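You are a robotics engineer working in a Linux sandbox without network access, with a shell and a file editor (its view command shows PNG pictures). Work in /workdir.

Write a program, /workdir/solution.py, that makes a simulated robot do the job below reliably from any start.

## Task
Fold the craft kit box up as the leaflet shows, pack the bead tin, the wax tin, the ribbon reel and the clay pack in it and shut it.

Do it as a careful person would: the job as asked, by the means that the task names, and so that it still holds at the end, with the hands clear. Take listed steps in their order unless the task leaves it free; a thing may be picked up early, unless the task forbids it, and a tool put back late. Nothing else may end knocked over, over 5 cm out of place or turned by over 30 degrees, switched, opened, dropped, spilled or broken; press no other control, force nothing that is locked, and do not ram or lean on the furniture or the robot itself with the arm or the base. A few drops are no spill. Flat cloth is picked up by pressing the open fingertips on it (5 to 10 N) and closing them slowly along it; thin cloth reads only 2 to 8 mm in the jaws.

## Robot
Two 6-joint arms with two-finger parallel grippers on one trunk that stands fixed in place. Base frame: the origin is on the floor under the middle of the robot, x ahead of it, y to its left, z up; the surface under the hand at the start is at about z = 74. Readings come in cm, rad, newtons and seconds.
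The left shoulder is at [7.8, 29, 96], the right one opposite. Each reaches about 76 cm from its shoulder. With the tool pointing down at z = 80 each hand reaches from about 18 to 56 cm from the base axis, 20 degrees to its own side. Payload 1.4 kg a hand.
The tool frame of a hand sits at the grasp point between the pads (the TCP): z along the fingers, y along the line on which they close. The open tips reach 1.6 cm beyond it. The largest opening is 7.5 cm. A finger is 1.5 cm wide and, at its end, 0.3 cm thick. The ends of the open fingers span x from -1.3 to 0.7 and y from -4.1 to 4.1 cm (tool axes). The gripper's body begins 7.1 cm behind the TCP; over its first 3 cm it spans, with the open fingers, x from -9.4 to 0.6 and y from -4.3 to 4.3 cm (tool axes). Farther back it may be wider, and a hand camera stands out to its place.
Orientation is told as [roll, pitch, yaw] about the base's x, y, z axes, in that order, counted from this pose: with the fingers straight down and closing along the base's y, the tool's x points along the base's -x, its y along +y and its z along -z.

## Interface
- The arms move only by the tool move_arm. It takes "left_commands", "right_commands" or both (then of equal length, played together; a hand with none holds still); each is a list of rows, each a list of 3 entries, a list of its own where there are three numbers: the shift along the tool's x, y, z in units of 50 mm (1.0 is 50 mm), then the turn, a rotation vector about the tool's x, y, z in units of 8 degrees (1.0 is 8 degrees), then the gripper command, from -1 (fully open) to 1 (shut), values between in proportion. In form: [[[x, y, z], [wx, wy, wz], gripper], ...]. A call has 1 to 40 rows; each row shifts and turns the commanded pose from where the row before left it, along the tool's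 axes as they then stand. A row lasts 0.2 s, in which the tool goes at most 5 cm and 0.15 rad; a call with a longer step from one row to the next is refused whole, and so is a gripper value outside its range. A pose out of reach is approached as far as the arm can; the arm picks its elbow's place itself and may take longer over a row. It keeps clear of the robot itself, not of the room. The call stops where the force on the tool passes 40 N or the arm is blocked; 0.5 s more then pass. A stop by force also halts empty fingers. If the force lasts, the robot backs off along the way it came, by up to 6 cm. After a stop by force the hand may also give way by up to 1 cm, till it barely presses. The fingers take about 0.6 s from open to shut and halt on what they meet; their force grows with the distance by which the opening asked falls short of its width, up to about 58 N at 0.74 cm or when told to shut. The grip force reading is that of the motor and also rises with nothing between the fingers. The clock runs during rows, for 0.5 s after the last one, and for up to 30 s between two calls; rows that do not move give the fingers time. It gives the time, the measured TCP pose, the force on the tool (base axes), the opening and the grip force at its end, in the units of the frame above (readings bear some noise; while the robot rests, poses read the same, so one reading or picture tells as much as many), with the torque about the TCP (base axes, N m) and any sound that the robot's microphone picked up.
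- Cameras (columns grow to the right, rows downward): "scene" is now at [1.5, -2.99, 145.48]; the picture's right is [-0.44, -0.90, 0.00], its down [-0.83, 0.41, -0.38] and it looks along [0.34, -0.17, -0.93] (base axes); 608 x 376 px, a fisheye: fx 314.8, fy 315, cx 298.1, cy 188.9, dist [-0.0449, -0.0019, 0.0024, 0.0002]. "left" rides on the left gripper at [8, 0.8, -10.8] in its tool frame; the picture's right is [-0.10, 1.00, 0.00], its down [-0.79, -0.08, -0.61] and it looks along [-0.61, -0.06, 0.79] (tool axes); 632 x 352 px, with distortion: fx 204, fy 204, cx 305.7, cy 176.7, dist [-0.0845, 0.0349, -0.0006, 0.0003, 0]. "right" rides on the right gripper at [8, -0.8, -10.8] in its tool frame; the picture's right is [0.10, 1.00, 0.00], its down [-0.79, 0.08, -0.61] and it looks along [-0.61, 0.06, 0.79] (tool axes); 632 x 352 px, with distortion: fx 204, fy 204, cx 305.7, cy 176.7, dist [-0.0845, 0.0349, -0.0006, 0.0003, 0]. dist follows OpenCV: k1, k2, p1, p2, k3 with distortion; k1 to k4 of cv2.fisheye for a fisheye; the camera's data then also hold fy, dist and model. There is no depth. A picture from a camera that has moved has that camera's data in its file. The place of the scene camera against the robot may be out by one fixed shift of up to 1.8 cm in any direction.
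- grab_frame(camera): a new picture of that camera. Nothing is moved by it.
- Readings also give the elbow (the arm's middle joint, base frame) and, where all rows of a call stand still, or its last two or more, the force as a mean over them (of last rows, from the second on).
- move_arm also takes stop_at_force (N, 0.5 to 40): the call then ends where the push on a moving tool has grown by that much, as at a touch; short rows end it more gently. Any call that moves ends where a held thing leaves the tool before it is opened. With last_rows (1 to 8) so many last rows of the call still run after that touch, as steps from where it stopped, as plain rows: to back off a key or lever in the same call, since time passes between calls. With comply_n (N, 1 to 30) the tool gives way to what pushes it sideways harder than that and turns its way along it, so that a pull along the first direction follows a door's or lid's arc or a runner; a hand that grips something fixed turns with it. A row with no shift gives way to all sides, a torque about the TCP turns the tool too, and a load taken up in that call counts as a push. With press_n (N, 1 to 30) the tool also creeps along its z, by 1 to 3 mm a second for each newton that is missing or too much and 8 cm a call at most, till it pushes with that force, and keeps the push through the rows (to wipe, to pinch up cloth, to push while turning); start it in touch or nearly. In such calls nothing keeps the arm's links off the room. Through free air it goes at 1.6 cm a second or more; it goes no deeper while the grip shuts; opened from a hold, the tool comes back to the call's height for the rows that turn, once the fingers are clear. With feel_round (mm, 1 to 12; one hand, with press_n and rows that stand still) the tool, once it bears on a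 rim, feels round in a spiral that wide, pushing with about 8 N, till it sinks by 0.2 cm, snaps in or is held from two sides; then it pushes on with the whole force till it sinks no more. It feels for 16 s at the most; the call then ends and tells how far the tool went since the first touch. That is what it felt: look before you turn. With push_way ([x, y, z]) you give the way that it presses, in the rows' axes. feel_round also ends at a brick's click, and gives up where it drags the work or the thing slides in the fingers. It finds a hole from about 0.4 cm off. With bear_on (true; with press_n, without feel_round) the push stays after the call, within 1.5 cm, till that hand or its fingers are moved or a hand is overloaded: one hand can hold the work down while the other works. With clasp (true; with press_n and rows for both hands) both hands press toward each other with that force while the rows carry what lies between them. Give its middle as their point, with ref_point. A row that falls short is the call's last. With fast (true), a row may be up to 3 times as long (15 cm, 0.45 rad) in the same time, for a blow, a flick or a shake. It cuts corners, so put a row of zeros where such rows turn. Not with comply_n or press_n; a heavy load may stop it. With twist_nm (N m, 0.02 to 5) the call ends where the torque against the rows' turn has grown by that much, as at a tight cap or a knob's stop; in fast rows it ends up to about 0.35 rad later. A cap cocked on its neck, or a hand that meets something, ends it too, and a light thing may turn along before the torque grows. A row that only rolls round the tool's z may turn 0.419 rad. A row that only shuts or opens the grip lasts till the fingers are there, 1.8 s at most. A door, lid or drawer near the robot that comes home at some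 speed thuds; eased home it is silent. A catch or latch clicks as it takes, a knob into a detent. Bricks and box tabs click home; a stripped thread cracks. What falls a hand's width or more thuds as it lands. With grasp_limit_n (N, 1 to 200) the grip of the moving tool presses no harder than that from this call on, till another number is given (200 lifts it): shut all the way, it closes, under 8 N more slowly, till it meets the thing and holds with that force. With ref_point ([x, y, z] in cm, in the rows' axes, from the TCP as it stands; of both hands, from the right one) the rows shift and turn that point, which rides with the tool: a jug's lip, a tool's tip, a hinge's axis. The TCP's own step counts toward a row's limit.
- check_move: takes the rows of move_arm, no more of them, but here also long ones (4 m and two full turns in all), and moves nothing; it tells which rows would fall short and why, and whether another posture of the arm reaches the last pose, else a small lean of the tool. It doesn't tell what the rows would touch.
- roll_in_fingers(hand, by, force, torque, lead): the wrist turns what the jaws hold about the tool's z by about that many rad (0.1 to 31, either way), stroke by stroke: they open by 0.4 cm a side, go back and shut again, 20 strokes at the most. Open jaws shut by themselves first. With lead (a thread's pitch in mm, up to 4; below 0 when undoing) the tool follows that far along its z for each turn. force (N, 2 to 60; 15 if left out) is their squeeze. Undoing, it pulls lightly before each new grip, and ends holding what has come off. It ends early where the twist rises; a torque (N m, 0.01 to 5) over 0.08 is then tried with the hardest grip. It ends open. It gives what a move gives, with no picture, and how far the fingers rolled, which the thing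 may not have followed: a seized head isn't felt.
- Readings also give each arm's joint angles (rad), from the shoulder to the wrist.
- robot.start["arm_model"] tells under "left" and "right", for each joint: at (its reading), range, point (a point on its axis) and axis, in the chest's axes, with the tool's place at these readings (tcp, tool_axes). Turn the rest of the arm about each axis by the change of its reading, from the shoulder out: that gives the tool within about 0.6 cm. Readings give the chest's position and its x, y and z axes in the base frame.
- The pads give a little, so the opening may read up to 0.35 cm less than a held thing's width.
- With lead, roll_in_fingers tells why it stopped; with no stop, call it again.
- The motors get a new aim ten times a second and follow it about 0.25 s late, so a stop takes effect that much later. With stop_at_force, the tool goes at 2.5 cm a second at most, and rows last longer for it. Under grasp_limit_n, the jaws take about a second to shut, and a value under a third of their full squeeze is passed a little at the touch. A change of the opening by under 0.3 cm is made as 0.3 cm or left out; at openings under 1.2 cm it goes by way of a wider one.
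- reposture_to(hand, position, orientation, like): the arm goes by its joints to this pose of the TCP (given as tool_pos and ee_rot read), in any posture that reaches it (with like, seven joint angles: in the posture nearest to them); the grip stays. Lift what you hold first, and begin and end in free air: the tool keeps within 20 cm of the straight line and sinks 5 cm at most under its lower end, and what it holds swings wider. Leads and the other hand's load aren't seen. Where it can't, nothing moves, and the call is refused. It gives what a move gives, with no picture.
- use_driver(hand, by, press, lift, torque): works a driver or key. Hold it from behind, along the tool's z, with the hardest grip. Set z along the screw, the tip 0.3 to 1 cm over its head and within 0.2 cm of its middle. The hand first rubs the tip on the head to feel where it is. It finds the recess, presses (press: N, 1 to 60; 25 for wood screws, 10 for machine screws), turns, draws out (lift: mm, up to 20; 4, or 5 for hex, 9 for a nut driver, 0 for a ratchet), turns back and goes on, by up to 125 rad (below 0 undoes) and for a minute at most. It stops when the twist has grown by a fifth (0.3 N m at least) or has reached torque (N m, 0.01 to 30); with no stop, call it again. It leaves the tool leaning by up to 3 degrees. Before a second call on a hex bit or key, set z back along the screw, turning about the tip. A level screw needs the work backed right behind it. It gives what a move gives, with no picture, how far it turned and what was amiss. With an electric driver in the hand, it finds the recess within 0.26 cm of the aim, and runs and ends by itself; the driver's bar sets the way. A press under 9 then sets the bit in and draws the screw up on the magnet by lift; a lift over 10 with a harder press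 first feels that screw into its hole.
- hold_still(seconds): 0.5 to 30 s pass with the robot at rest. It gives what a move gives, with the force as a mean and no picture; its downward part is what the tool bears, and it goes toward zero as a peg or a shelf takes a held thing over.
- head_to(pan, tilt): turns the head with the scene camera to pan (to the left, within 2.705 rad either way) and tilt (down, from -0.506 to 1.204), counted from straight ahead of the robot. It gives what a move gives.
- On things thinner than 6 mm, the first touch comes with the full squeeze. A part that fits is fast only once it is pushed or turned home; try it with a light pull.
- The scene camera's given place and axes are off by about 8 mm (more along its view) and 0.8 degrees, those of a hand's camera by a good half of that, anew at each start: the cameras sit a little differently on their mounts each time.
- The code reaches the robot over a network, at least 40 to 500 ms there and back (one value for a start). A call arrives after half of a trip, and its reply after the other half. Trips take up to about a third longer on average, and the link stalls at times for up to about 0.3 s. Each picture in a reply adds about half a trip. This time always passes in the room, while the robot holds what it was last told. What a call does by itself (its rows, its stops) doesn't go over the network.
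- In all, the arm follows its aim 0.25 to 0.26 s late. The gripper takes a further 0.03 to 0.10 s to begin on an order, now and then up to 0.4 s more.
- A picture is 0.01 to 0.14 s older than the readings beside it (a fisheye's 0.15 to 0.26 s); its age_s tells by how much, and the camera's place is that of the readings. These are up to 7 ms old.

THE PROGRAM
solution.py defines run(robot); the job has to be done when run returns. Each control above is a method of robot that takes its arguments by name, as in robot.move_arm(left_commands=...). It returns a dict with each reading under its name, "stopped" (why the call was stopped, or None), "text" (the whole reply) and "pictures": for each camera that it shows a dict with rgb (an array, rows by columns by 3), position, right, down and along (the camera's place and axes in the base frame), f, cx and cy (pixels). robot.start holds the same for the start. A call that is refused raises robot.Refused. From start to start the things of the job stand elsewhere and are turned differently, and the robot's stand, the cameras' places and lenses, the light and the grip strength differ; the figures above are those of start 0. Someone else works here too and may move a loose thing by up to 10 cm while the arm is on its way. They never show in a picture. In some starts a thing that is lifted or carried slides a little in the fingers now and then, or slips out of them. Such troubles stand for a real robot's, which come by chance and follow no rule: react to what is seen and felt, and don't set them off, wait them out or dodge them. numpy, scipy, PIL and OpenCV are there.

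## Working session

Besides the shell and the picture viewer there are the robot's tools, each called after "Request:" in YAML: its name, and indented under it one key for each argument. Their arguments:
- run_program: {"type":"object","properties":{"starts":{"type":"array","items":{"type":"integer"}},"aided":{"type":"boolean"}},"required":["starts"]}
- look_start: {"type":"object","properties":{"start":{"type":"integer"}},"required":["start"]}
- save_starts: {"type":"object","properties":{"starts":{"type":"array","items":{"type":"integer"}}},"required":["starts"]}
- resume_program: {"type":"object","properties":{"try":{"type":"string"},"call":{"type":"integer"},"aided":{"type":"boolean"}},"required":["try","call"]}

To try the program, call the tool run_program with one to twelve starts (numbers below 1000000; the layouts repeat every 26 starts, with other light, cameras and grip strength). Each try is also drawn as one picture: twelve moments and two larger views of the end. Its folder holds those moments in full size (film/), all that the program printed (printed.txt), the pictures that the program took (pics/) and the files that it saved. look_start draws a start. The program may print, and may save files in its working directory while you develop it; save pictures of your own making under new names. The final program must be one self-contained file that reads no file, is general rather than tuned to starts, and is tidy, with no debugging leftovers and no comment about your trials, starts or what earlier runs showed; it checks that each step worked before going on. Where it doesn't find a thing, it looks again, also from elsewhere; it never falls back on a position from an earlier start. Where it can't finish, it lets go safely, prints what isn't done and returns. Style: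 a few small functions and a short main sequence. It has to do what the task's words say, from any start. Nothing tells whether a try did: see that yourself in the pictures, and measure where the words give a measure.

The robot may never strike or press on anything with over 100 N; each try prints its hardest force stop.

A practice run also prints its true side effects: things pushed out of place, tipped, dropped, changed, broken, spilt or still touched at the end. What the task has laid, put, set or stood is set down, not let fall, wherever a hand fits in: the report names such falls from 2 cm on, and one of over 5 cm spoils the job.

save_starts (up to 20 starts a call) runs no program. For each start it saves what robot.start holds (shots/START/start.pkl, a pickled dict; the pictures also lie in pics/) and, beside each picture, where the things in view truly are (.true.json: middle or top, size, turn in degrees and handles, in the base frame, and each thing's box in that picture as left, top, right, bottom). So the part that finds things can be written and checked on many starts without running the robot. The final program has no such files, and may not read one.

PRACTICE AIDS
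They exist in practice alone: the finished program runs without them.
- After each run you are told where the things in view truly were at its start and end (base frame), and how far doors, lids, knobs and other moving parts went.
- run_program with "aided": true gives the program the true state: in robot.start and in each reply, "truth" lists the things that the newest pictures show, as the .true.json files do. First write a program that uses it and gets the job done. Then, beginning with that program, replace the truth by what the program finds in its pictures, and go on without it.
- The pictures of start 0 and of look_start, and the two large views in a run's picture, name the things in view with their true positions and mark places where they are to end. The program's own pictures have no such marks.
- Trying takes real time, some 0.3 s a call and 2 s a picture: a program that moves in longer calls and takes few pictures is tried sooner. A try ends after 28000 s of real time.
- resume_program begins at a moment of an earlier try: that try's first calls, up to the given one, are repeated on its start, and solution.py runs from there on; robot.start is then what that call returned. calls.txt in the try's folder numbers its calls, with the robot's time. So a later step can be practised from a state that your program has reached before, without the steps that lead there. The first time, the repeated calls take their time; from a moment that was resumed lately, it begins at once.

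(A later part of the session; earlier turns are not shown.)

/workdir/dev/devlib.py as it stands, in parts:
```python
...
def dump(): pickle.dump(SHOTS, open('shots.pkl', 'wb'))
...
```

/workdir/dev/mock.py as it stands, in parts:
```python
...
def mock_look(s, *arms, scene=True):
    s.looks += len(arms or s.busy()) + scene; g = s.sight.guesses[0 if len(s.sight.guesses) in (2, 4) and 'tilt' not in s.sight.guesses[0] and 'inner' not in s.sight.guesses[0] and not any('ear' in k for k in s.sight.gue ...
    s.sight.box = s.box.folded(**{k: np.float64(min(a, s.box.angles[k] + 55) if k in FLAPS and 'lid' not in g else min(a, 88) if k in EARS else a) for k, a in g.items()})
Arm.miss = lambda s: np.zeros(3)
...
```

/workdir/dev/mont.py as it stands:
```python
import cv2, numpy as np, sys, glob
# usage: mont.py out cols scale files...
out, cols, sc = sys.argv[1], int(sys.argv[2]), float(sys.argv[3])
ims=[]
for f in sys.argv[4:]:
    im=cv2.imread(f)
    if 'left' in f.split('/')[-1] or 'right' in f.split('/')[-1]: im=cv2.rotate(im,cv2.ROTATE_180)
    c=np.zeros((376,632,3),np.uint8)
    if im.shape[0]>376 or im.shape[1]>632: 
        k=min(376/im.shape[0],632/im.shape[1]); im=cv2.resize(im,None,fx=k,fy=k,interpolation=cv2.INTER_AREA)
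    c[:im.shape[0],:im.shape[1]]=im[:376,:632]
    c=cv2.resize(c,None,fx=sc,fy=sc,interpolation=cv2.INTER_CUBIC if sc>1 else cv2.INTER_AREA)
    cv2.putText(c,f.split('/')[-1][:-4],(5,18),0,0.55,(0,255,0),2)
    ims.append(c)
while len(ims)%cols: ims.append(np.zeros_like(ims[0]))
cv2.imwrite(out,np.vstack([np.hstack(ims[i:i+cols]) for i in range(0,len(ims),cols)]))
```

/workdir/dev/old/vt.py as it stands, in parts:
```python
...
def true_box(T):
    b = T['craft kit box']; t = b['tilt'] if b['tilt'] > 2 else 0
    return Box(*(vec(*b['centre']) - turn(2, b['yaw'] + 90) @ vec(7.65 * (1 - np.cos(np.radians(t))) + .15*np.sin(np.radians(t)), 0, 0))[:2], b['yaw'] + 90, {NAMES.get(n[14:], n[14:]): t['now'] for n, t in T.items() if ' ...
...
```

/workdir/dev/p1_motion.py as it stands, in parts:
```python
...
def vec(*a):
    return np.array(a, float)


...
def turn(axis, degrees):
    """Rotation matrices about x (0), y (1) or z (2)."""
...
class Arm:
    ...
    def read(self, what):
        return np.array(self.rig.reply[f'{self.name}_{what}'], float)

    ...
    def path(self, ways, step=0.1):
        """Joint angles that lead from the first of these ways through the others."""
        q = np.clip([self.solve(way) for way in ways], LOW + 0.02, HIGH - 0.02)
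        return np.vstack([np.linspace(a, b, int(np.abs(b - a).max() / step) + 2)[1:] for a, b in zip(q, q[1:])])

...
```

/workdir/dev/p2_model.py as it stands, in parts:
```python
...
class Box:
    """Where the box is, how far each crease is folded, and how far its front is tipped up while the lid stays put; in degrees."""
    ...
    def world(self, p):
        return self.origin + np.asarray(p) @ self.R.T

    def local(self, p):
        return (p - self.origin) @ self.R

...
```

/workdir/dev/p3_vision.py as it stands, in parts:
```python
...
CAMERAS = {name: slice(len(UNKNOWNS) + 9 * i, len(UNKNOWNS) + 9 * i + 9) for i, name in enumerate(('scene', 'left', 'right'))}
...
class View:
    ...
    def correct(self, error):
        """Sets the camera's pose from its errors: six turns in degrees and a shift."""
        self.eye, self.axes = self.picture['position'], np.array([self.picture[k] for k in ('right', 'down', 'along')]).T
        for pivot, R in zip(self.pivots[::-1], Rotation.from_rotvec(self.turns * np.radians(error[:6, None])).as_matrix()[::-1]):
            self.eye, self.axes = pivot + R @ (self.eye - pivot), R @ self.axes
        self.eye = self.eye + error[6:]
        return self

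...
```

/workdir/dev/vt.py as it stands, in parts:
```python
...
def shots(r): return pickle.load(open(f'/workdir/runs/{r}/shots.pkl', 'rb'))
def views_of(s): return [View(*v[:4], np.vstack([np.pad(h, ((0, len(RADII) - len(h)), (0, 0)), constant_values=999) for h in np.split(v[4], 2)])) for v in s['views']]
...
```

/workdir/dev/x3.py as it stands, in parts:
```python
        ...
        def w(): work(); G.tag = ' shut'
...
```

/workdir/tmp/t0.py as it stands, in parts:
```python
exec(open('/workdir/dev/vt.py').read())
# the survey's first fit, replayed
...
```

```bash
cd /workdir/runs; for d in 063_* 064_* 065_*; do echo "$d: $(grep -E '^ pick|^ lay|   lies' $d/log.txt | sed -E 's/ c[0-9]+//; s/ (tin|reel|pack)//; s/np.float64//g; s/np.int64//g; s/ True//; s/ +/ /g; s/^ pick /P /; s/^ lay [a-z]+ / L/; s/^ lies / s/; s/, /,/g; s/,1\.[0-9]$//' | tr '\n' ' ' | sed -E 's/P /\n   /g')"; done | awk '{print substr($0,1,150)}' | head -170
```

```text
063_start0: 
   clay r0 (10,3.8) w3.8  L(-2.2,-3.4)  s-2.8,-3.3 (-2.2,-3.4) -2.8,-3.1 
   wax r0 (10,4.2) w4.1  L(-2.2,3.4)  s-2.8,3.5 (-2.2,3.4) -2.8,3.5 
   ribbon r2 (20,4.6) w5.0  L(3.6,3.4)  s3.3,3.6 (3.6,3.4) 3.3,3.6 
   bead r5 (30,4.8) w4.7  L(3.6,-3.4)  s3.0,-3.3 (3.6,-3.4) 3.1,-3.2 
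063_start1: 
   bead r5 (30,4.8) w4.7  L(-2.2,-3.4)  s-3.2,-4.4 (-2.2,-3.4) -3.1,-4.6 
   ribbon l5 (30,4.6) w4.9  L(3.6,3.4)  s3.9,4.2 (3.6,3.4) 4.0,3.9 
   clay r11 (45,3.8) w3.8  L(3.6,-3.4)  s4.3,-4.4 (3.6,-3.4) 4.1,-4.4 
   wax r18 (45,4.2) w4.1  L(-2.2,3.4)  s-0.7,2.7 (-2.2,3.4) -0.7,2.5 
063_start11: 
   clay l3 (20,3.8) w3.8  L(-2.2,3.4)  s-3.6,2.9 None -3.6,3.0 
   clay l16 (10,3.8) w3.8  L(-2.2,3.4)  s-3.0,2.8 None -3.1,3.1 
   clay l14 (10,3.8) w3.8  L(-2.2,3.4)  s-2.4,3.0 (-2.2,3.4) -2.5,3.2 
   bead r2 (20,4.8) w4.7  L(3.6,-3.4)  s2.8,-3.0 (3.6,-3.4) 2.8,-2.9 
   wax l5 (30,4.2) w4.0  L(-2.2,-3.4)  s-3.8,-2.9 None -4.0,-3.0 
   wax l20 (-12,4.2) w4.1  L(-2.2,-3.4)  s-2.4,-3.5 (-2.2,-3.4) -2.5,-3.5 
   ribbon l0 (10,4.6) w4.9  L(3.6,3.4)  s3.2,2.9 (3.6,3.4) 3.2,3.2 
063_start14: 
   wax r7 (38,4.2) w4.1  L(-2.2,3.4)  s-2.0,3.2 (-2.2,3.4) -1.9,2.8 
   bead l8 (30,4.8) w4.7  L(3.6,-3.4)  s3.3,-4.0 (3.6,-3.4) 3.3,-4.0 
   clay r24 (38,3.8) w4.0  L(-2.2,-3.4)  s-3.2,-3.4 None -3.2,-3.7  s-3.2,-3.4 None -3.2,-3.7 
   clay l31 (10,3.8) w3.8  L(-2.2,-3.4)  s-3.1,-3.6 None -3.0,-3.9 
   clay l34 (10,3.8) w3.8  L(-2.2,-3.4)  s-2.4,-3.5 (-2.2,-3.4) -2.4,-3.7 
   ribbon l11 (45,4.6) w4.9  L(3.6,3.4)  s3.8,2.8 (3.6,3.4) 3.7,2.8 
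063_start17: 
   clay r2 (20,3.8) w3.8  L(3.6,-3.4) False 
   clay r5 (30,3.8) w3.8  L(-2.2,-3.4)  s-2.2,-3.4 (-2.2,-3.4) -3.7,-3.9 
   bead r0 (10,4.8) w4.6  L(3.6,-3.4)  s3.2,-3.4 (3.6,-3.4) 3.2,-3.1 
   wax r5 (30,4.2) w4.1  L(-2.2,3.4)  s-1.6,2.9 (-2.2,3.4) -1.8,2.6 
   ribbon r5 (30,4.6) w4.9  L(3.6,3.4) False  s5.6,0.1 None 5.7,0.1,2.2 
   ribbon l18 (10,4.6) w4.9  L(3.6,3.4)  s3.2,2.7 (3.6,3.4) 3.2,3.1 
063_start18: 
   clay l0 (10,3.8) w3.8  L(-2.2,3.4)  s-2.2,3.4 (-2.2,3.4) -3.0,3.3 
   wax l5 (30,4.2) False w3.0 
   wax l3 (20,4.2) w4.1  L(-2.2,-3.4)  s-2.7,-3.3 (-2.2,-3.4) -2.8,-3.3 
   bead r2 (20,4.8) w4.7  L(3.6,-3.4)  s3.2,-3.4 (3.6,-3.4) 3.1,-3.3 
   ribbon l5 (30,4.6) w4.9  L(3.6,3.4)  s3.6,3.4 (3.6,3.4) 2.7,3.2 
063_start19: 
063_start20: 
   bead l11 (38,4.8) w4.7  L(-2.2,-3.4)  s-1.7,-4.0 (-2.2,-3.4) -1.6,-4.2 
   ribbon l17 (45,4.6) w4.9  L(-2.2,3.4)  s-1.5,2.7 (-2.2,3.4) -1.9,2.8 
   wax r21 (45,4.2) w4.1  L(3.6,3.4)  s3.0,2.9 (3.6,3.4) 3.3,2.7 
   clay l35 (45,3.8) w3.8  L(3.6,-3.4)  s3.3,-3.7 (3.6,-3.4) 3.3,-3.7 
063_start23: 
063_start24: 
   clay l17 (30,5.6) w5.6  L(-2.2,-3.4)  s-2.2,-3.4 (-2.2,-3.4) -1.9,-4.1 
   bead l5 (30,4.8) w4.7  L(3.6,3.4)  s3.1,2.3 (3.6,3.4) 3.0,2.4 
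   wax l3 (20,4.2) w4.1  L(-2.2,3.4)  s-2.7,2.5 (-2.2,3.4) -2.5,2.5 
   ribbon l10 (45,4.6) w4.8  L(3.6,-3.4)  s1.8,-3.4 (3.6,-3.4) 1.8,-3.7,2.2 
063_start25: 
   clay l3 (20,3.8) w3.8  L(-2.2,3.4)  s-2.2,3.4 (-2.2,3.4) -3.3,2.7 
   bead l5 (30,4.8) w4.7  L(3.6,-3.4)  s2.4,-3.9 (3.6,-3.4) 2.4,-3.7 
   wax l3 (20,4.2) w4.1  L(-2.2,-3.4)  s-2.8,-3.4 (-2.2,-3.4) -3.0,-3.3 
   ribbon l7 (38,4.6) w4.9  L(3.6,3.4)  s2.4,2.6 (3.6,3.4) 2.3,3.0 
063_start4: 
   clay l15 (20,5.6) w5.6  L(-2.2,-3.4)  s-2.9,-3.8 (-2.2,-3.4) -3.2,-3.7 
   bead l3 (20,4.8) w4.7  L(3.6,-3.4)  s3.0,-3.6 (3.6,-3.4) 3.1,-3.7 
   wax l0 (10,4.2) w4.1  L(-2.2,3.4)  s-3.2,3.3 (-2.2,3.4) -3.1,3.3 
   ribbon l5 (30,4.6) w4.9  L(3.6,3.4)  s2.4,2.6 (3.6,3.4) 2.5,3.0 
064_start17: 
   clay r3 (20,3.8) w3.8  L(-2.2,-3.4)  s-3.0,-3.4 (-2.2,-3.4) -3.3,-3.6 
   wax r2 (20,4.2) w4.1  L(3.6,-3.4)  s2.6,-3.7 (3.6,-3.4) 2.5,-3.7 
   bead r2 (20,4.8) w4.7  L(3.6,3.4)  s3.1,2.7 (3.6,3.4) 3.1,2.7 
   ribbon r0 (10,4.6) w4.9  L(-2.2,3.4)  s-2.5,2.8 (-2.2,3.4) -2.2,2.7 
064_start20: 
   bead r5 (30,4.8) w4.7  L(3.6,3.4)  s3.0,3.8 (3.6,3.4) 3.1,3.7 
   ribbon r19 (45,4.6) w4.9  L(-2.2,3.4)  s-2.2,3.8 (-2.2,3.4) -2.1,3.8 
   wax r20 (45,4.2) w4.1  L(-2.2,-3.4)  s-1.6,-3.4 (-2.2,-3.4) -1.6,-3.3 
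   clay l76 (45,3.8) w3.8  L(3.6,-3.4)  s3.7,-3.1 (3.6,-3.4) 3.4,-3.0 
064_start23: 
   clay l8 (38,3.8) w3.8  L(3.6,-3.4)  s2.3,-2.3 (3.6,-3.4) 2.3,-2.3 
   ribbon l3 (20,4.6) w4.9  L(3.6,3.4)  s2.0,3.8 (3.6,3.4) 1.9,3.7 
   wax r0 (10,4.2) w4.1  L(-2.2,-3.4)  s-2.0,-4.0 (-2.2,-3.4) -2.3,-4.0 
   bead l3 (0,4.8) w4.7  L(-2.2,3.4)  s-3.3,3.5 (-2.2,3.4) -3.1,3.6 
064_start28: 
   clay r2 (20,3.8) w3.8  L(3.6,3.4)  s3.7,3.8 (3.6,3.4) 4.1,4.0 
   ribbon r5 (30,4.6) w4.8  L(3.6,-3.4)  s2.5,-2.6 (3.6,-3.4) 2.3,-2.8 
   bead l12 (38,4.8) w4.7  L(-2.2,-3.4)  s-2.8,-3.1 (-2.2,-3.4) -2.2,-2.8,2.1 
   wax r5 (30,4.2) w4.1  L(-2.2,3.4)  s-2.6,4.3 (-2.2,3.4) -2.4,4.2 
064_start29: 
064_start31: 
   clay r0 (10,3.8) False w7.5 
   clay r0 (10,3.8) False w7.5 
   clay r0 (10,3.8) w3.8  L(-2.2,-3.4)  s-2.5,-3.1 (-2.2,-3.4) -2.5,-3.0 
   wax r0 (10,4.2) w4.1  L(-2.2,3.4)  s-2.6,3.2 (-2.2,3.4) -2.6,3.4 
   bead r0 (10,4.8) False w7.5 
   bead r0 (10,4.8) False w7.5 
   bead r0 (10,4.8) w4.7  L(3.6,-3.4)  s3.3,-3.4 (3.6,-3.4) 3.4,-3.4 
   ribbon r3 (20,4.6) w4.9  L(3.6,3.4)  s3.4,3.8 (3.6,3.4) 3.5,3.7 
064_start32: 
   bead l5 (30,4.8) w4.7  L(3.6,3.4)  s3.4,3.3 (3.6,3.4) 3.7,3.2 
   wax r5 (30,4.2) w4.1  L(-2.2,-3.4)  s-3.3,-4.0 (-2.2,-3.4) -3.3,-3.7 
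   ribbon l7 (38,4.6) w4.9  L(3.6,-3.4)  s3.8,-2.1 (3.6,-3.4) 3.7,-2.0 
   clay r31 (45,5.6) w5.6  L(-2.2,3.4)  s-0.9,3.2 (-2.2,3.4) -1.1,3.3 
064_start33: 
   clay r2 (20,3.8) w3.8  L(3.6,3.4)  s3.6,3.0 (3.6,3.4) 3.8,2.8 
   bead l10 (38,4.8) w4.7  L(-2.2,-3.4)  s-1.4,-4.2 (-2.2,-3.4) -1.5,-4.1 
   wax l12 (38,4.2) w4.0  L(-2.2,3.4)  s-0.8,2.6 (-2.2,3.4) -0.9,2.5 
   ribbon r5 (30,4.6) w5.0 
   ribbon r27 (20,4.6) w5.0  L(3.6,-3.4)  s3.6,-4.9 (3.6,-3.4) 16.7,4.3 
064_start34: 
   clay r5 (30,3.8) w3.8  L(-2.2,3.4)  s-2.6,3.9 (-2.2,3.4) -2.6,4.2 
   ribbon r2 (20,4.6) w4.9  L(3.6,3.4)  s3.2,3.4 (3.6,3.4) 3.3,3.1 
   wax l12 (45,4.2) w4.0  L(-2.2,-3.4)  s-0.7,-3.1 (-2.2,-3.4) -0.8,-2.8 
   bead r5 (30,4.8) w4.7  L(3.6,-3.4)  s3.2,-3.4 (3.6,-3.4) 2.9,-3.4 
064_start36: 
   clay r3 (20,3.8) w3.8  L(-2.2,-3.4)  s-2.4,-3.9 (-2.2,-3.4) -2.7,-3.9 
   ribbon l5 (30,4.6) w4.9  L(3.6,3.4)  s2.0,3.2 (3.6,3.4) 2.1,3.5 
   bead l3 (20,4.8) w4.7  L(3.6,-3.4)  s2.3,-3.4 (3.6,-3.4) 2.6,-3.5 
   wax l7 (38,4.2) w4.1  L(-2.2,3.4)  s-2.5,3.5 (-2.2,3.4) -2.7,3.3 
064_start38: 
   clay l10 (38,3.8) w3.8  L(-2.2,-3.4)  s-2.9,-2.6 (-2.2,-3.4) -2.8,-2.4 
   bead r2 (20,4.8) w4.7  L(3.6,-3.4)  s3.3,-3.7 (3.6,-3.4) 3.3,-3.6 
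   wax r2 (20,4.2) w4.1  L(-2.2,3.4)  s-2.6,3.3 (-2.2,3.4) -2.5,3.2 
   ribbon l3 (20,4.6) False w3.0 
   ribbon l5 (30,4.6) w4.9  L(3.6,3.4)  s2.2,3.4 (3.6,3.4) 2.1,3.2 
064_start45: 
   bead l5 (30,4.8) w4.7  L(3.6,-3.4)  s4.3,-3.8 (3.6,-3.4) 4.7,-3.7 
   wax r2 (20,4.2) w4.1  L(-2.2,3.4)  s-2.2,4.3 (-2.2,3.4) -2.1,4.4 
   ribbon l5 (30,4.6) w4.9  L(3.6,3.4)  s4.3,3.5 (3.6,3.4) 4.4,3.8 
   clay r16 (45,3.8) w3.8  L(-2.2,-3.4)  s-1.9,-2.9 (-2.2,-3.4) -1.9,-2.7 
065_start26: 
   clay r2 (20,3.8) w3.8  L(-2.2,-3.4) False 
   clay r5 (30,3.8) w4.0  L(-2.2,-3.4)  s-2.4,-3.6 (-2.2,-3.4) -2.6,-3.5 
   wax l5 (30,4.2) w4.1  L(-2.2,3.4)  s-2.6,3.8 (-2.2,3.4) -2.9,3.8 
   ribbon r5 (30,4.6) w4.7  L(3.6,-3.4)  s4.4,-2.6 (3.6,-3.4) 4.2,-2.4 
   bead r5 (30,4.8) w4.7  L(3.6,3.4)  s2.9,3.2 (3.6,3.4) 3.1,3.0 
065_start27: 
   bead l10 (45,4.8) w4.7  L(-2.2,-3.4)  s-0.9,-3.8 (-2.2,-3.4) -0.8,-3.9 
   ribbon l5 (30,4.6) w4.9  L(3.6,3.4)  s3.9,3.1 (3.6,3.4) 3.9,2.9 
   clay l22 (38,3.8) w3.8  L(3.6,-3.4) False 
   clay l5 (30,3.8) w3.8  L(3.6,-3.4)  s4.4,-3.7 (3.6,-3.4) 4.8,-3.8 
   wax r19 (45,4.2) w4.1  L(-2.2,3.4)  s-0.9,3.2 (-2.2,3.4) -0.9,3.1 
065_start29: 
   ribbon r3 (20,4.6) w4.9  L(3.6,3.4)  s3.9,2.8 (3.6,3.4) 3.9,2.7 
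   bead r7 (38,4.8) w4.7  L(-2.2,3.4)  s-2.2,3.7 (-2.2,3.4) -2.1,3.6 
   clay r19 (38,5.6) w5.6  L(-2.2,-3.4)  s-2.1,-3.3 (-2.2,-3.4) -2.0,-3.4 
   wax r17 (45,4.2) False w3.0 
   wax r7 (30,4.2) w4.1  L(3.6,-3.4)  s3.3,-3.4 (3.6,-3.4) 3.5,-3.6 
065_start33: 
   clay r0 (10,3.8) w3.8  L(3.6,3.4)  s3.3,4.2 (3.6,3.4) 3.3,4.1 
   bead r0 (10,4.8) w4.7  L(3.6,-3.4)  s3.9,-2.6 (3.6,-3.4) 4.1,-2.7 
   wax r0 (10,4.2) w4.1  L(-2.2,3.4)  s-2.4,4.0 (-2.2,3.4) -2.3,4.1 
   ribbon r2 (20,4.6) w4.9  L(-2.2,-3.4)  s-1.5,-2.4 (-2.2,-3.4) -1.6,-2.6 
065_start35: 
   clay r7 (38,3.8) w3.8  L(-2.2,-3.4)  s-2.4,-3.8 (-2.2,-3.4) -2.5,-3.9 
   ribbon l5 (30,4.6) w4.9  L(3.6,-3.4)  s2.2,-2.6 (3.6,-3.4) 2.2,-2.4 
   bead l0 (10,4.8) w4.7  L(3.6,3.4)  s2.4,4.2 (3.6,3.4) 2.6,4.2 
   wax l0 (10,4.2) w4.1  L(-2.2,3.4) False 
   wax r18 (38,4.2) w4.1  L(-2.2,3.4)  s-2.6,3.4 (-2.2,3.4) -2.9,3.6 
065_start39: 
   clay r0 (10,3.8) w3.8  L(-2.2,-3.4)  s-3.0,-3.5 (-2.2,-3.4) -3.0,-3.4 
   bead r0 (10,4.8) w4.7  L(3.6,3.4)  s4.0,3.6 (3.6,3.4) 3.9,3.4 
   wax r0 (10,4.2) w4.1  L(-2.2,3.4)  s-3.0,3.3 (-2.2,3.4) -3.1,3.3 
   ribbon r0 (10,4.6) w4.9  L(3.6,-3.4)  s4.2,-3.6 (3.6,-3.4) 4.1,-3.6 
065_start40: 
   wax r5 (30,4.2) w4.1  L(-2.2,3.4)  s-3.6,3.5 (-2.2,3.4) -3.6,3.5 
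   clay r14 (45,3.8) w3.8  L(3.6,3.4)  s3.8,3.5 (3.6,3.4) 3.8,3.5 
   bead l18 (30,4.8) w4.7  L(3.6,-3.4)  s3.8,-2.4 (3.6,-3.4) 3.9,-2.7 
   ribbon r10 (45,4.6) w4.9  L(-2.2,-3.4)  s-1.5,-3.7 (-2.2,-3.4) -1.6,-3.6 
065_start41: 
   bead l7 (30,4.8) w4.7  L(3.6,-3.4)  s4.8,-3.5 (3.6,-3.4) 5.0,-3.7 
   wax r5 (30,4.2) w4.0  L(-2.2,3.4)  s-2.0,4.4 (-2.2,3.4) -2.0,4.3 
   ribbon l10 (45,4.6) w4.9  L(-2.2,-3.4)  s-0.7,-3.4 (-2.2,-3.4) -0.8,-3.4 
   clay r38 (45,5.6) w5.6  L(3.6,3.4)  s2.4,1.6 None 2.7,1.8 
   clay l38 (30,3.8) False w3.0  s3.3,-0.9 None 3.5,-0.8 
   clay l24 (20,5.6) w5.6  L(3.6,3.4)  s3.9,2.6 (3.6,3.4) 4.1,2.7 
065_start42: 
   clay l12 (38,3.8) w3.8  L(-2.2,-3.4)  s-1.7,-5.0 (-2.2,-3.4) -1.4,-4.9 
```

```bash
cd /workdir/runs; for d in 065_start42 065_start50 065_start41; do echo "== $d"; sed -n '/== down/,/== pack/p' $d/log.txt | cut -c1-150 | sed -E 's/np.(float|int)64//g'; done; cat ../dev/vt.py
```

```text
== 065_start42
== down c540 t1302 real 2066
   slide l1 55,15,219 49,15,199 49,15,199
   sighted 551 left clay pack 3 True 40.5,-21.3,140.0 true 40.2,-20.6,75.3 y140
 pick c555 clay pack l12 (38, 3.8) True w3.8
 lay c564 clay pack (-2.2, -3.4) True
   close True -1.5,-4.5 91
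   lies -1.7,-5.0 (-2.2, -3.4) -1.4,-4.9,1.2
   slide l0 50,15,199 49,12,199 49,13,200
   sighted 578 right bead tin 3 True 53.5,-19.7,0.0 true 53.8,-19.4,75.3 y140
 pick c582 bead tin r5 (30, 4.8) True w4.7
 lay c590 bead tin (3.6, 3.4) True
   close True 3.9,3.7 160
   lies 4.3,3.6 (3.6, 3.4) 4.3,3.6,1.2
   sighted 596 left wax tin 3 True 46.5,-13.5,0.0 true 46.4,-13.3,75.3 y140
 pick c600 wax tin l5 (30, 4.2) True w4.1
 lay c608 wax tin (-2.2, 3.4) True
   close True -1.8,2.6 160
   lies -1.5,2.3 (-2.2, 3.4) -1.2,2.3,1.2
   sighted 614 right ribbon reel 3 True 47.3,-26.5,0.0 true 47.7,-26.8,75.3 y140
 pick c618 ribbon reel r5 (30, 4.6) True w4.9
 lay c626 ribbon reel (3.6, -3.4) True
   close True 3.2,-3.5 160
   lies 3.3,-3.1 (3.6, -3.4) 3.1,-3.3,1.2
   items 4.3,3.6,1.2 -1.2,2.2,1.2 3.1,-3.3,1.2 -1.4,-5.2,1.2
== pack c631 t1472 real 2263
== 065_start50
== down c389 t870 real 1495
   look 87 l True 0.8,0.0,-0.4,0.0 {'T': '79/85'}
   slide l0 31,33,-62 43,27,-22 43,27,-22
   sighted 399 left clay pack 3 True 36.1,-20.5,170.0 true 35.3,-19.4,75.3 y173
 pick c404 clay pack l19 (38, 5.6) False w3.0
   sighted 408 left clay pack 3 True 36.1,-16.3,150.0 true 34.8,-15.3,75.3 y146
 pick c412 clay pack l27 (30, 3.8) True w3.9
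 lay c420 clay pack (3.6, 3.4) True
   close True 2.9,2.5 92
   lies 2.5,2.3 (3.6, 3.4) 2.3,2.1,1.2
   sighted 426 left bead tin 3 True 47.3,-9.7,0.0 true 46.3,-8.7,75.3 y163
 pick c430 bead tin l5 (30, 4.8) True w4.6
 lay c438 bead tin (3.6, -3.4) True
   close True 2.7,-2.7 22
   lies 2.2,-3.1 (3.6, -3.4) 2.1,-2.9,1.2
   sighted 444 left wax tin 3 False 37.3,-10.1,0.0 true 38.8,-2.9,75.3 y124
 pick c444 wax tin l3 (20, 4.2) False w7.5
   sighted 448 left wax tin 3 True 40.1,-2.9,0.0 true 38.8,-2.9,75.3 y124
 pick c452 wax tin l0 (10, 4.2) True w4.1
 lay c460 wax tin (-2.2, 3.4) True
   close True -2.5,3.1 22
   lies -2.8,3.2 (-2.2, 3.4) -2.8,3.2,1.2
   sighted 466 left ribbon reel 3 True 44.9,-18.9,0.0 true 43.6,-17.9,75.3 y163
 pick c470 ribbon reel l7 (38, 4.6) True w4.9
 lay c478 ribbon reel (-2.2, -3.4) True
   close False -2.2,-3.4 90
   lies -4.3,-4.1 None -4.2,-3.7,1.2
   slide l0 44,27,-23 43,24,-23 44,25,-22
   sighted 491 left ribbon reel 3 True 38.1,22.6,0.0 true 37.4,22.9,75.2 y22
 pick c496 ribbon reel l11 (10, 4.6) False w7.5
   lies -4.0,-4.3 None -4.1,-3.7,1.2
   sighted 500 left ribbon reel 3 True 38.5,22.0,0.0 true 37.9,22.5,75.2 y23
 pick c505 ribbon reel l19 (10, 4.6) False w7.5
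   lies -3.3,-4.4 (-2.2, -3.4) -4.2,-3.8,1.2
   items 2.1,-2.9,1.2 -2.9,3.1,1.2 -4.2,-3.8,1.2 2.1,2.4,1.2
== pack c508 t1116 real 1796
== 065_start41
== down c511 t1213 real 1962
   sighted 514 left bead tin 3 True 55.9,-6.0,0.0 true 55.4,-5.7,75.3 y136
 pick c518 bead tin l7 (30, 4.8) True w4.7
   look 109 l True -1.3,0.7,1.2,0.0 {'T': '82/88', 'I': '97/90'}
 lay c526 bead tin (3.6, -3.4) True
   close True 4.3,-3.4 146
   lies 4.8,-3.5 (3.6, -3.4) 5.0,-3.7,1.2
   look 112 l True -1.2,0.6,1.5,0.0 {'T': '82/88', 'I': '97/90'}
   look 113 ls True -0.7,0.4,1.5,0.0 {'T': '82/88', 'I': '97/90'}
   slide l2 59,33,214 46,15,154 46,16,154
   sighted 540 right wax tin 3 True 63.7,-12.0,0.0 true 62.3,-12.4,75.3 y136
 pick c544 wax tin r5 (30, 4.2) True w4.0
   look 115 r True -0.3,0.5,0.9,0.0 {'T': '82/88', 'I': '97/90'}
 lay c552 wax tin (-2.2, 3.4) True
   look 116 s True -0.7,0.5,0.9,0.0 {'T': '82/88'}
   close True -2.4,3.8 26
   lies -2.0,4.4 (-2.2, 3.4) -2.0,4.3,1.2
   look 118 l True -0.7,0.5,0.8,0.0 {'I': '97/90'}
   look 119 ls True -0.9,0.5,1.4,0.0 {'I': '97/90'}
   slide l0 46,16,154 46,18,164 46,18,164
   sighted 565 left ribbon reel 3 True 61.7,1.8,0.0 true 62.2,1.2,75.3 y136
 pick c569 ribbon reel l10 (45, 4.6) True w4.9
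   look 121 l True -1.1,0.6,1.9,0.0 {'I': '96/90'}
 lay c577 ribbon reel (-2.2, -3.4) True
   close True -0.4,-3.1 15
   lies -0.7,-3.4 (-2.2, -3.4) -0.8,-3.4,1.2
 draw c585 [58.  -6.  46.1] [-3.4 -2.2  0. ] true 58.6,-6.9,74.5 y136
 draw c588 [57.7 -6.4 47.2] [-3.5 -1.4  0. ] true 58.6,-6.9,74.5 y136
 draw c590 [57.7 -6.4 47.2] [-3.5 -1.4  0. ] true 58.6,-6.9,74.5 y136
 draw c592 [57.7 -6.4 47.2] [-3.5 -1.4  0. ] true 58.6,-6.9,74.5 y136
   look 128 l True -0.9,0.5,1.4,0.0 {'I': '96/90'}
   look 129 ls True -0.9,0.5,1.9,0.0 {'I': '96/90'}
   slide l0 47,18,164 46,21,174 46,21,175
   plans r48:(3.6,3.4)
   sighted 603 right clay pack 3 True 64.7,-6.6,140.0 true 65.4,-6.8,75.3 y136
 pick c607 clay pack r38 (45, 5.6) True w5.6
   look 131 r True -0.9,0.2,1.4,0.0 {'T': '82/88', 'I': '97/90'}
 lay c615 clay pack (3.6, 3.4) True
   look 132 s True -1.0,0.5,1.1,0.0 {'T': '82/88', 'lbe': '88/81'}
   close True 2.7,1.1 6
   lies 2.4,1.6 None 2.7,1.8,1.2
   sighted 621 left clay pack 3 True 41.8,18.6,170.0 true 43.5,18.2,75.2 y171
 pick c626 clay pack l38 (30, 3.8) False w3.0
   lies 3.3,-0.9 None 3.5,-0.8,1.2
   plans l20:(3.6,3.4)
   sighted 630 left clay pack 3 True 42.0,21.0,170.0 true 43.0,20.9,75.2 y171
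 pick c634 clay pack l24 (20, 5.6) True w5.6
   look 137 l True -1.0,0.6,0.7,0.0 {'T': '81/88', 'I': '97/90', 'lbe': '88/81'}
 lay c642 clay pack (3.6, 3.4) True
   look 138 s True -1.0,0.5,2.2,0.0 {'T': '81/88'}
   close True 3.6,3.0 75
   lies 3.9,2.6 (3.6, 3.4) 4.1,2.7,1.2
   items 0.5,-5.3,1.2 -3.6,4.5,1.2 -4.2,-3.6,1.2 4.1,2.7,1.2
== pack c647 t1469 real 2264
import glob,pickle,sys,time,json
for f in sorted(glob.glob('/workdir/dev/p[0-5]_*.py')): exec(compile(open(f).read(),f,'exec'))
exec(open('/workdir/dev/truth.py').read())
class Replay(Rig):
    def __init__(s, r): s.reply = r; s.clicks = 0; s.arms = s.left, s.right = Arm(s, 'left'), Arm(s, 'right')
    def picture(s, camera): return s.P if hasattr(s, 'P') else s.reply['pictures'][camera]
    def at(s, shot): s.reply, s.P = shot['r'], shot['P']; return shot['camera']
def start(st): return pickle.load(open(f'/workdir/shots/{st}/start.pkl','rb'))
LAY=pickle.load(open('/workdir/tmp/lay.pkl','rb'))
def sheet(ims, cols, f='tmp/a.png'):
    h, w = ims[0].shape[:2]; ims = [cv2.resize(i, (w, h)) for i in ims]; ims += [ims[0] * 0] * (-len(ims) % cols)
    cv2.imwrite(f, np.vstack([np.hstack(ims[i:i + cols]) for i in range(0, len(ims), cols)]))
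def shots(r): return pickle.load(open(f'/workdir/runs/{r}/shots.pkl', 'rb'))
def views_of(s): return [View(*v[:4], np.vstack([np.pad(h, ((0, len(RADII) - len(h)), (0, 0)), constant_values=999) for h in np.split(v[4], 2)])) for v in s['views']]
def sight_of(s):
    g = Sight(type('R', (), dict(arms=()))); g.box, g.errors, g.doubt = Box(*s['pre'][0]), *s['pre'][1:]; g.guesses = s['guesses']; return g
```

```bash
cd /workdir; cat > tmp/j1.py <<'E'
exec(open('/workdir/dev/vt.py').read())
import re,os
def toolpose(v):
    s = 1 if v.camera=='left' else -1
    M = np.array([[-0.10*s,1,0],[-0.79,-0.08*s,-0.61],[-0.61,-0.06*s,0.79]]).T
    U,_,V=np.linalg.svd(M); M=U@V
    R = v.axes @ M.T
    return v.eye - R@vec(8,0.8*s,-10.8), R
rows=[]
for d in sorted(glob.glob('runs/06[345]_*')):
    log=open(d+'/log.txt').read().replace('np.float64','').replace('np.int64','')
    ev=re.findall(r' pick c(\d+) (\w+ \w+) (\w)\d+ \(\(?(-?\d+)\)?, ([\d.]+)\) True w[\d.]+\n(?:   [^\n]*\n)*? lay c(\d+) \w+ \w+ \(([-\d.]+), ([-\d.]+)\) True\n(?:   [^l][^\n]*\n|   lo[^\n]*\n)*   lies ([-\d.,]+) (?:None|\([^)]*\)) ([-\d.,]+)',log)
    if not ev: continue
    S=shots(os.path.basename(d))
    for c0,name,a,pitch,size,c1,su,sv,seen,true in ev:
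        cand=[s for s in S if 'views' in s and int(c0)<s['cp']['n']<int(c1)]
        if not cand: continue
        s=cand[-1]; v=[v for v in views_of(s) if v.camera!='scene'][0]; v.correct(s['errors'][CAMERAS[v.camera]])
        t=s['T'][name]
        if t['when']<s['cp']['n']-1: continue
        b,tb=Box(*s['box']),true_box(s['T']); p,R=toolpose(v)
        it=b.world(tb.local(vec(*t['centre']))); off=(it-p)@R
        Rb=b.R.T@R; zt=Rb[:,2]; xt=-Rb[:,0]; head=np.degrees(np.arctan2(xt[1],xt[0])); lp=np.degrees(np.arcsin(xt[2]))
        err=np.array(eval(true))[:2]-(float(su),float(sv)); H=turn(2,head)[:2,:2]
        # where the model's end point is, and the item's horizontal offset from it
        x=np.interp(lp,(-30,0,45),(-1.3,-0.5,0.7)); pred=(Rb@(off-vec(x,0,1.6)))[:2]
        rows.append((d[5:],name[:4],a,int(pitch),lp,head,off,err@H,pred@H,(err-pred)@H,s,v))
        print(d[5:].replace('_start','/'),name[:4],a,'%3s %3d h%4d'%(pitch,lp,head),'off',np.round(off,1),'err',np.round(err@H,1),'pred',np.round(pred@H,1),'res',np.round((err-pred)@H,1))
E_=np.array([r[7] for r in rows]);Q=np.array([r[9] for r in rows]);print(E_.mean(0),E_.std(0),Q.mean(0),Q.std(0))
pickle.dump([(r[:10],(r[11].camera,r[11].picture,r[11].pivots,r[11].turns,r[11].balls),r[10]['errors'],r[10]['box']) for r in rows],open('tmp/held.pkl','wb'))
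E
python3 tmp/j1.py > tmp/j1.out; wc -l tmp/j1.out; sort -k4,4n tmp/j1.out | awk 'NR%2==0' | cut -c1-120; tail -1 tmp/j1.out
```

```text
137 tmp/j1.out
064/23 bead l   0   7 h -45 off [-1.   0.   1.7] err [-0.8 -0.5] pred [0.8 0. ] res [-1.5 -0.5]
063/0 clay r  10   9 h  90 off [-0.6 -0.   1. ] err [0.3 0.6] pred [ 0.2 -0. ] res [0.1 0.6]
063/11 clay l  10   9 h   0 off [0.3 0.1 0.6] err [-0.9 -0.3] pred [-0.7  0.1] res [-0.2 -0.4]
063/11 ribb l  10  16 h  30 off [-0.4  0.   0.7] err [-0.4  0. ] pred [0.1 0. ] res [-0.5 -0. ]
063/14 clay l  10  10 h   0 off [0.1 0.4 0.5] err [-0.8 -0.5] pred [-0.5  0.4] res [-0.3 -0.9]
063/17 ribb l  10  17 h  28 off [-1.1 -0.2  0.6] err [-0.5 -0.1] pred [ 0.8 -0.2] res [-1.3  0.1]
063/4 wax  l  10   9 h -44 off [-0.7  0.4  1.5] err [-0.6 -0.7] pred [0.5 0.4] res [-1.1 -1.1]
064/23 wax  r  10   9 h   0 off [-0.1  0.1  0.7] err [-0.1 -0.6] pred [-0.3  0.1] res [ 0.2 -0.7]
064/31 clay r  10  10 h  89 off [-0.7 -0.1  1.4] err [0.4 0.3] pred [ 0.5 -0.1] res [-0.1  0.4]
065/33 bead r  10  17 h -29 off [-1.   0.5  0.7] err [0.1 0.9] pred [0.7 0.4] res [-0.6  0.4]
065/33 wax  r  10   9 h -44 off [-0.6  0.4  0.6] err [-0.6  0.4] pred [0.1 0.4] res [-0.7  0. ]
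065/39 bead r  10  17 h  14 off [-1.1 -0.2  1.4] err [ 0.3 -0.1] pred [ 0.9 -0.2] res [-0.6  0.2]
065/39 ribb r  10  16 h -30 off [-1.1 -0.3  1.3] err [0.5 0.1] pred [ 0.9 -0.3] res [-0.4  0.4]
065/48 bead r  10   9 h   0 off [-0.4  0.   0.3] err [-1.  -0.3] pred [-0.1  0. ] res [-0.9 -0.3]
065/48 ribb r  10  17 h  30 off [-1.1 -0.1  0.5] err [-0.1  0.3] pred [ 0.7 -0.1] res [-0.8  0.4]
065/50 wax  l  10   9 h -44 off [-0.8 -0.2  1.7] err [-0.3 -0.6] pred [ 0.5 -0.2] res [-0.8 -0.4]
063/11 bead r  20  28 h 135 off [-0.9 -0.2  1.6] err [0.9 0.2] pred [ 1.  -0.2] res [-0.1  0.4]
063/18 bead r  20  19 h 134 off [-0.9 -0.1  1.7] err [0.4 0.3] pred [ 0.9 -0.1] res [-0.5  0.4]
063/24 wax  l  20  19 h  15 off [ 0.  -0.2  1.4] err [-0.5 -0.8] pred [-0.1 -0.2] res [-0.5 -0.6]
063/25 wax  l  20  18 h -29 off [-0.2  0.3  0.7] err [-0.7 -0.3] pred [-0.1  0.3] res [-0.6 -0.6]
063/4 clay l  20  19 h -14 off [-0.6  0.6  1.6] err [-0.9 -0.5] pred [0.6 0.6] res [-1.5 -1.2]
064/17 clay r  20  27 h 105 off [-0.3  0.2  1.5] err [0.1 1.1] pred [0.4 0.2] res [-0.3  0.9]
064/23 ribb l  20  20 h  44 off [-0.8 -0.1  1.9] err [-1.   1.4] pred [ 0.9 -0.1] res [-1.9  1.5]
064/31 ribb r  20  27 h  30 off [-1.7 -0.   2. ] err [0.1 0.3] pred [ 1.9 -0. ] res [-1.8  0.3]
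064/33 ribb r  20  19 h   0 off [-17.4   3.7   5. ] err [13.1  7.7] pred [17.5  3.7] res [-4.4  4. ]
064/36 bead l  20  19 h -44 off [0.3 0.6 0.9] err [-0.6 -0.8] pred [-0.6  0.6] res [-0.1 -1.3]
064/38 bead r  20  19 h 134 off [0.  0.  1.1] err [0.1 0.4] pred [-0.1  0. ] res [0.2 0.3]
064/45 wax  r  20  27 h-103 off [ 2.4 -0.3 -0.9] err [-1.  -0.1] pred [-3.1 -0.3] res [2.1 0.1]
065/33 ribb r  20  19 h  30 off [-1.9  0.   1.1] err [0.9 0.4] pred [1.6 0. ] res [-0.7  0.4]
065/47 clay r  20  19 h  89 off [-0.  -0.3  1.3] err [-0.   0.7] pred [-0.1 -0.3] res [0.1 1. ]
063/1 bead r  30  29 h -14 off [ 0.4 -0.3  1.2] err [-0.6 -1.4] pred [-0.3 -0.3] res [-0.2 -1.1]
063/11 wax  l  30  21 h -29 off [1.3 0.2 0.3] err [-1.8 -0.6] pred [-1.6  0.2] res [-0.1 -0.8]
063/17 clay r  30  29 h 178 off [-2.5 -0.8  3.7] err [1.5 0.5] pred [ 3.4 -0.7] res [-1.9  1.2]
063/18 ribb l  30  21 h  27 off [ 0.1 -0.1  1.7] err [-0.9  0.2] pred [-0.  -0.1] res [-0.9  0.3]
063/24 clay l  30  29 h-164 off [-0.2 -0.4  1.5] err [-0.1  0.8] pred [ 0.4 -0.4] res [-0.5  1.1]
063/4 ribb l  30  29 h   1 off [-0.9  0.6  1.9] err [-1.1 -0.4] pred [1.2 0.6] res [-2.3 -0.9]
064/28 ribb r  30  28 h-179 off [-0.9  0.   1. ] err [ 1.3 -0.6] pred [0.7 0. ] res [ 0.6 -0.6]
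064/32 bead l  30  29 h-135 off [-0.2 -0.1  1.8] err [0.1 0.2] pred [ 0.5 -0.1] res [-0.5  0.3]
064/34 bead r  30  21 h -30 off [ 0.4 -0.   0.7] err [-0.6 -0.4] pred [-0.6 -0. ] res [-0.  -0.3]
064/36 ribb l  30  28 h  15 off [0.4 0.6 0.8] err [-1.4  0.5] pred [-0.5  0.6] res [-0.9 -0.1]
064/45 bead l  30  28 h 179 off [0.6 0.2 0.5] err [-1.1  0.3] pred [-0.8  0.2] res [-0.3  0.1]
065/26 bead r  30  20 h  30 off [-0.2 -0.1  0.8] err [-0.6 -0.1] pred [-0.  -0.1] res [-0.6 -0. ]
065/26 ribb r  30  29 h  46 off [-2.   0.1  1.6] err [1.1 0.3] pred [2.  0.1] res [-0.8  0.2]
065/27 clay l  30  28 h 179 off [0.2 0.2 0.6] err [-1.2  0.4] pred [-0.4  0.2] res [-0.8  0.2]
065/29 wax  r  30  29 h-164 off [0.1 0.  1.7] err [0.1 0.2] pred [0.2 0. ] res [-0.   0.2]
065/40 bead l  30  21 h -30 off [-0.6  0.1  0.7] err [-0.1  0.8] pred [0.3 0.1] res [-0.4  0.7]
065/41 bead l  30  21 h-163 off [ 0.2 -0.5  1.4] err [-1.3  0.7] pred [-0.2 -0.5] res [-1.1  1.2]
065/42 bead r  30  29 h-179 off [-0.5 -0.1  1.9] err [-0.7 -0.2] pred [ 0.8 -0.1] res [-1.5 -0. ]
065/42 wax  l  30  29 h-179 off [1.5 0.6 0.2] err [-1.   1.1] pred [-1.7  0.6] res [0.8 0.5]
065/50 bead l  30  21 h -44 off [ 0.4 -0.4  1.3] err [-1.4 -0.7] pred [-0.4 -0.4] res [-1.  -0.3]
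063/14 clay r  38  37 h-179 off [-0.4 -0.5  1.4] err [1.  0.3] pred [ 0.6 -0.5] res [0.4 0.8]
063/20 bead l  38  37 h-163 off [ 0.7 -0.9  0.2] err [-0.3  0.9] pred [-1.1 -0.9] res [0.7 1.9]
064/23 clay l  38  29 h -89 off [-0.1  0.1  1.6] err [-1.1 -1.3] pred [0.3 0.1] res [-1.4 -1.4]
064/32 ribb l  38  38 h  -1 off [-0.2 -0.3  1.8] err [0.1 1.4] pred [ 0.6 -0.3] res [-0.6  1.7]
064/33 wax  l  38  37 h 165 off [ 0.7 -0.7  0.2] err [-1.5  0.5] pred [-1.  -0.7] res [-0.4  1.2]
064/38 clay l  38  29 h -88 off [-0.1  0.   1.4] err [-1.  -0.6] pred [0.3 0. ] res [-1.3 -0.6]
065/29 clay r  38  36 h-166 off [0.2 0.  1.7] err [-0.2  0. ] pred [0.2 0. ] res [-0.4  0. ]
065/35 wax  r  38  29 h 104 off [-1.2  0.7  1.9] err [0.4 0.6] pred [1.4 0.7] res [-1.1 -0. ]
065/50 ribb l  38  36 h   0 off [ 0.5 -0.1  1. ] err [-2.  -0.3] pred [-0.4 -0.1] res [-1.6 -0.2]
063/1 wax  r  45  35 h  14 off [-0.6 -0.5  2. ] err [ 1.2 -1.3] pred [ 1.1 -0.5] res [ 0.2 -0.8]
063/20 clay l  45  36 h   0 off [ 1.3 -0.8  0.4] err [-0.3 -0.3] pred [-1.4 -0.8] res [1.1 0.5]
063/20 wax  r  45  26 h-177 off [ 0.9 -0.3  0.5] err [0.3 0.7] pred [-1.1 -0.3] res [1.5 1. ]
064/20 clay l  45  36 h   0 off [ 1.  -1.2  0.2] err [-0.2  0.4] pred [-1.3 -1.2] res [1.  1.6]
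064/20 wax  r  45  35 h -15 off [ 0.3 -0.5  0.9] err [0.6 0.3] pred [-0.3 -0.5] res [0.9 0.8]
064/34 wax  l  45  36 h-179 off [ 1.  -0.1  0.1] err [-1.4 -0.6] pred [-1.3 -0.1] res [-0.1 -0.4]
065/27 bead l  45  36 h 105 off [0.5 0.5 0.3] err [-0.9 -1.2] pred [-0.8  0.5] res [-0.  -1.7]
065/40 clay r  45  43 h   0 off [-1.1  0.3  1.1] err [0.2 0.1] pred [0.9 0.3] res [-0.7 -0.2]
065/41 clay r  45  44 h -90 off [-1.1  0.   1.8] err [ 1.6 -0.9] pred [1.5 0. ] res [ 0.2 -0.9]
[-0.3  0.1] [1.4 0.9] [-0.5  0.1] [0.8 0.8]
```

```bash
cd /workdir/runs/065_start50; awk '$1>=470 && $1<=506' moves.txt | cut -c1-170; ls | grep -E 'seek4[89]|seek5|close'; cd /workdir; python3 dev/mont.py tmp/a.png 2 1 runs/065_start50/close481s.jpg runs/065_start50/close*48[0-9]l.jpg runs/065_start50/seek49[0-9]*.jpg runs/065_start50/seek500l.jpg 2>&1 | tail -1
```

```text
470 l rows 5 t1040.2 at 45.0,-19.4,75.3 miss -0.0,-0.8,0.9 lead -0.8,1.4,-3.1 3 deg want 0,0,-2 F -3,4,5 w4.9/0.0 g13 [42.4 27.2 y-22] 
471 l rows 4 t1041.9 at 43.9,-18.1,77.5 miss -0.4,-0.2,-1.0 lead -0.3,0.4,1.4 0 deg want 0,0,0 F 2,-2,-0 w4.9/0.0 g12 [42.4 27.2 y-22] 
472 l rows 20 t1046.6 at 41.1,26.2,77.7 miss -0.9,-0.1,-0.9 lead 0.2,0.1,0.0 1 deg want 0,0,0 F 0,-1,-1 w4.9/0.0 g12 [42.4 27.2 y-22] 
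474 l rows 2 t1048.0 at 39.5,24.8,77.6 miss -0.5,-0.1,-0.4 lead 0.4,0.0,0.8 2 deg want 0,0,0 F 1,0,-0 w4.9/0.0 g12 [42.4 27.2 y-22] 
475 l rows 1 t1049.1 at 39.3,24.8,76.3 miss -0.7,-0.1,-0.7 lead -0.1,0.1,-0.1 1 deg want 0,0,0 F 0,-0,1 w4.9/0.0 g12 [42.4 27.2 y-22] 
476 l rows 3 t1050.3 at 40.3,24.7,74.7 miss -0.3,-0.2,0.2 lead -0.7,0.4,-1.4 2 deg want 0,0,-3 F -10,0,17 w4.9/0.0 g12 [43.5 27.2 y-23] 
477 l rows 3 t1051.6 at 40.6,24.7,74.7 miss 0.0,-0.3,0.2 lead -0.0,0.3,-0.8 1 deg want 0,0,-1 F -7,2,14 w5.5/5.6 g0 [43.6 27.2 y-22] 
478 l rows 6 t1053.4 at 40.7,24.7,82.7 miss 0.7,-0.1,0.3 lead -0.2,0.0,0.7 1 deg want 0,0,0 F 0,-0,1 w5.6/5.6 g0 [43.6 27.2 y-22] 
480 l rows 16 t1057.5 at 29.1,27.8,97.7 miss 0.1,-0.2,-0.3 lead 0.0,0.3,0.3 1 deg want 0,0,0 F -2,-0,-0 w5.6/5.6 g0 [43.6 27.2 y-22] 
483 l rows 12 t1062.7 at 50.4,34.5,82.2 miss 0.5,-0.0,-0.2 lead 0.1,0.1,-0.3 1 deg want 0,0,0 F -2,-0,0 w4.0/4.0 g0 [43.6 27.2 y-22] 
485 l rows 10 t1066.3 at 49.8,34.5,75.9 miss -0.1,-0.0,-0.5 lead -0.5,-0.0,-0.7 1 deg want 0,0,0 F 1,0,4 w0.2/0.0 g57 [43.6 27.2 y-23 t4] B21 LS89
486 l rows 9 t1068.7 at 48.7,31.8,76.0 miss 0.4,0.5,-0.4 lead -0.2,-0.8,0.8 2 deg want 0,0,0 F 2,2,1 w0.2/0.0 g57 [42.6 24.8 y-22] B25
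487 l rows 9 t1071.4 at 48.7,31.6,82.0 miss 0.2,-0.3,-0.5 lead 0.2,0.2,1.6 1 deg want 0,0,0 F 1,-1,-1 w3.0/3.0 g0 [42.7 24.8 y-22] 
490 l rows 21 t1077.0 at 38.9,25.0,83.2 miss -0.1,0.0,-0.3 lead 0.1,-0.0,0.5 2 deg want 0,0,0 F 2,-0,1 w7.5/7.5 g0 [42.7 24.8 y-22] 
492 l rows 5 t1078.9 at 37.7,22.5,78.0 miss -0.3,0.2,-0.5 lead -0.2,-0.0,-0.4 1 deg want 0,0,0 F 0,-0,1 w7.5/7.5 g0 [42.7 24.8 y-22] 
493 l rows 2 t1080.0 at 37.8,22.5,76.6 miss -0.2,0.0,-0.5 lead -0.4,0.2,-0.4 1 deg want 0,0,0 F 0,-0,1 w7.5/7.5 g0 [42.7 24.8 y-22] 
494 l rows 3 t1081.2 at 37.5,22.7,74.6 miss -0.8,0.1,0.1 lead -0.4,0.4,-1.3 1 deg want 0,0,-2 F -2,1,10 w7.5/7.5 g0 [42.7 24.8 y-22] 
495 l rows 5 t1087.7 at 37.8,22.6,74.6 miss -0.5,-0.0,0.1 lead -0.6,0.5,-1.3 1 deg want 0,0,-2 F -2,-0,11 w6.7/0.0 g6 [42.7 24.8 y-22] 
496 l rows 9 t1090.4 at 38.4,21.5,80.2 miss 0.4,-0.1,-0.2 lead 0.2,-0.1,1.1 1 deg want 0,0,0 F -0,1,-0 w7.5/7.5 g0 [43.0 24.6 y-20] 
497 l rows 17 t1094.5 at 29.0,27.8,98.0 miss 0.0,-0.2,0.0 lead -0.1,0.2,0.8 1 deg want 0,0,0 F 0,0,-1 w7.5/7.5 g0 [43.0 24.6 y-20] 
499 l rows 17 t1099.7 at 38.1,22.1,83.0 miss -0.2,-0.1,-0.5 lead -0.2,0.2,-0.5 1 deg want 0,0,0 F 0,1,1 w7.5/7.5 g0 [43.0 24.6 y-20] 
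501 l rows 4 t1101.4 at 38.0,21.8,78.1 miss -0.4,0.0,-0.4 lead -0.1,0.1,-0.5 1 deg want 0,0,0 F -0,-0,0 w7.5/7.5 g0 [43.0 24.6 y-20] 
502 l rows 2 t1102.5 at 38.2,21.7,76.5 miss -0.3,-0.1,-0.6 lead -0.4,0.3,-0.4 1 deg want 0,0,0 F 1,0,0 w7.5/7.5 g0 [43.0 24.6 y-20] 
503 l rows 3 t1103.7 at 37.9,22.1,74.6 miss -0.8,-0.0,0.1 lead -0.3,0.6,-1.4 1 deg want 0,0,-2 F -2,0,10 w7.5/7.5 g0 [43.0 24.6 y-20] 
504 l rows 5 t1110.2 at 38.1,22.0,74.6 miss -0.7,-0.1,0.1 lead -0.5,0.7,-1.4 1 deg want 0,0,-2 F -2,-0,10 w6.1/0.0 g9 [43.2 24.6 y-20] 
505 l rows 8 t1112.7 at 39.0,20.8,80.4 miss 0.5,-0.2,-0.0 lead 0.1,0.1,1.0 1 deg want 0,0,0 F -0,1,-0 w7.5/7.5 g0 [43.6 24.3 y-19] 
506 l rows 17 t1116.8 at 28.9,27.9,98.0 miss -0.1,-0.1,0.0 lead 0.0,0.1,0.8 1 deg want 0,0,0 F -0,0,-1 w7.5/7.5 g0 [43.6 24.3 y-19] 
close424l.jpg
close442l.jpg
close464l.jpg
close482l.jpg
seek482s.jpg
seek491l.jpg
seek498s.jpg
seek500l.jpg
seek507s.jpg
AttributeError: 'NoneType' object has no attribute 'shape'
```

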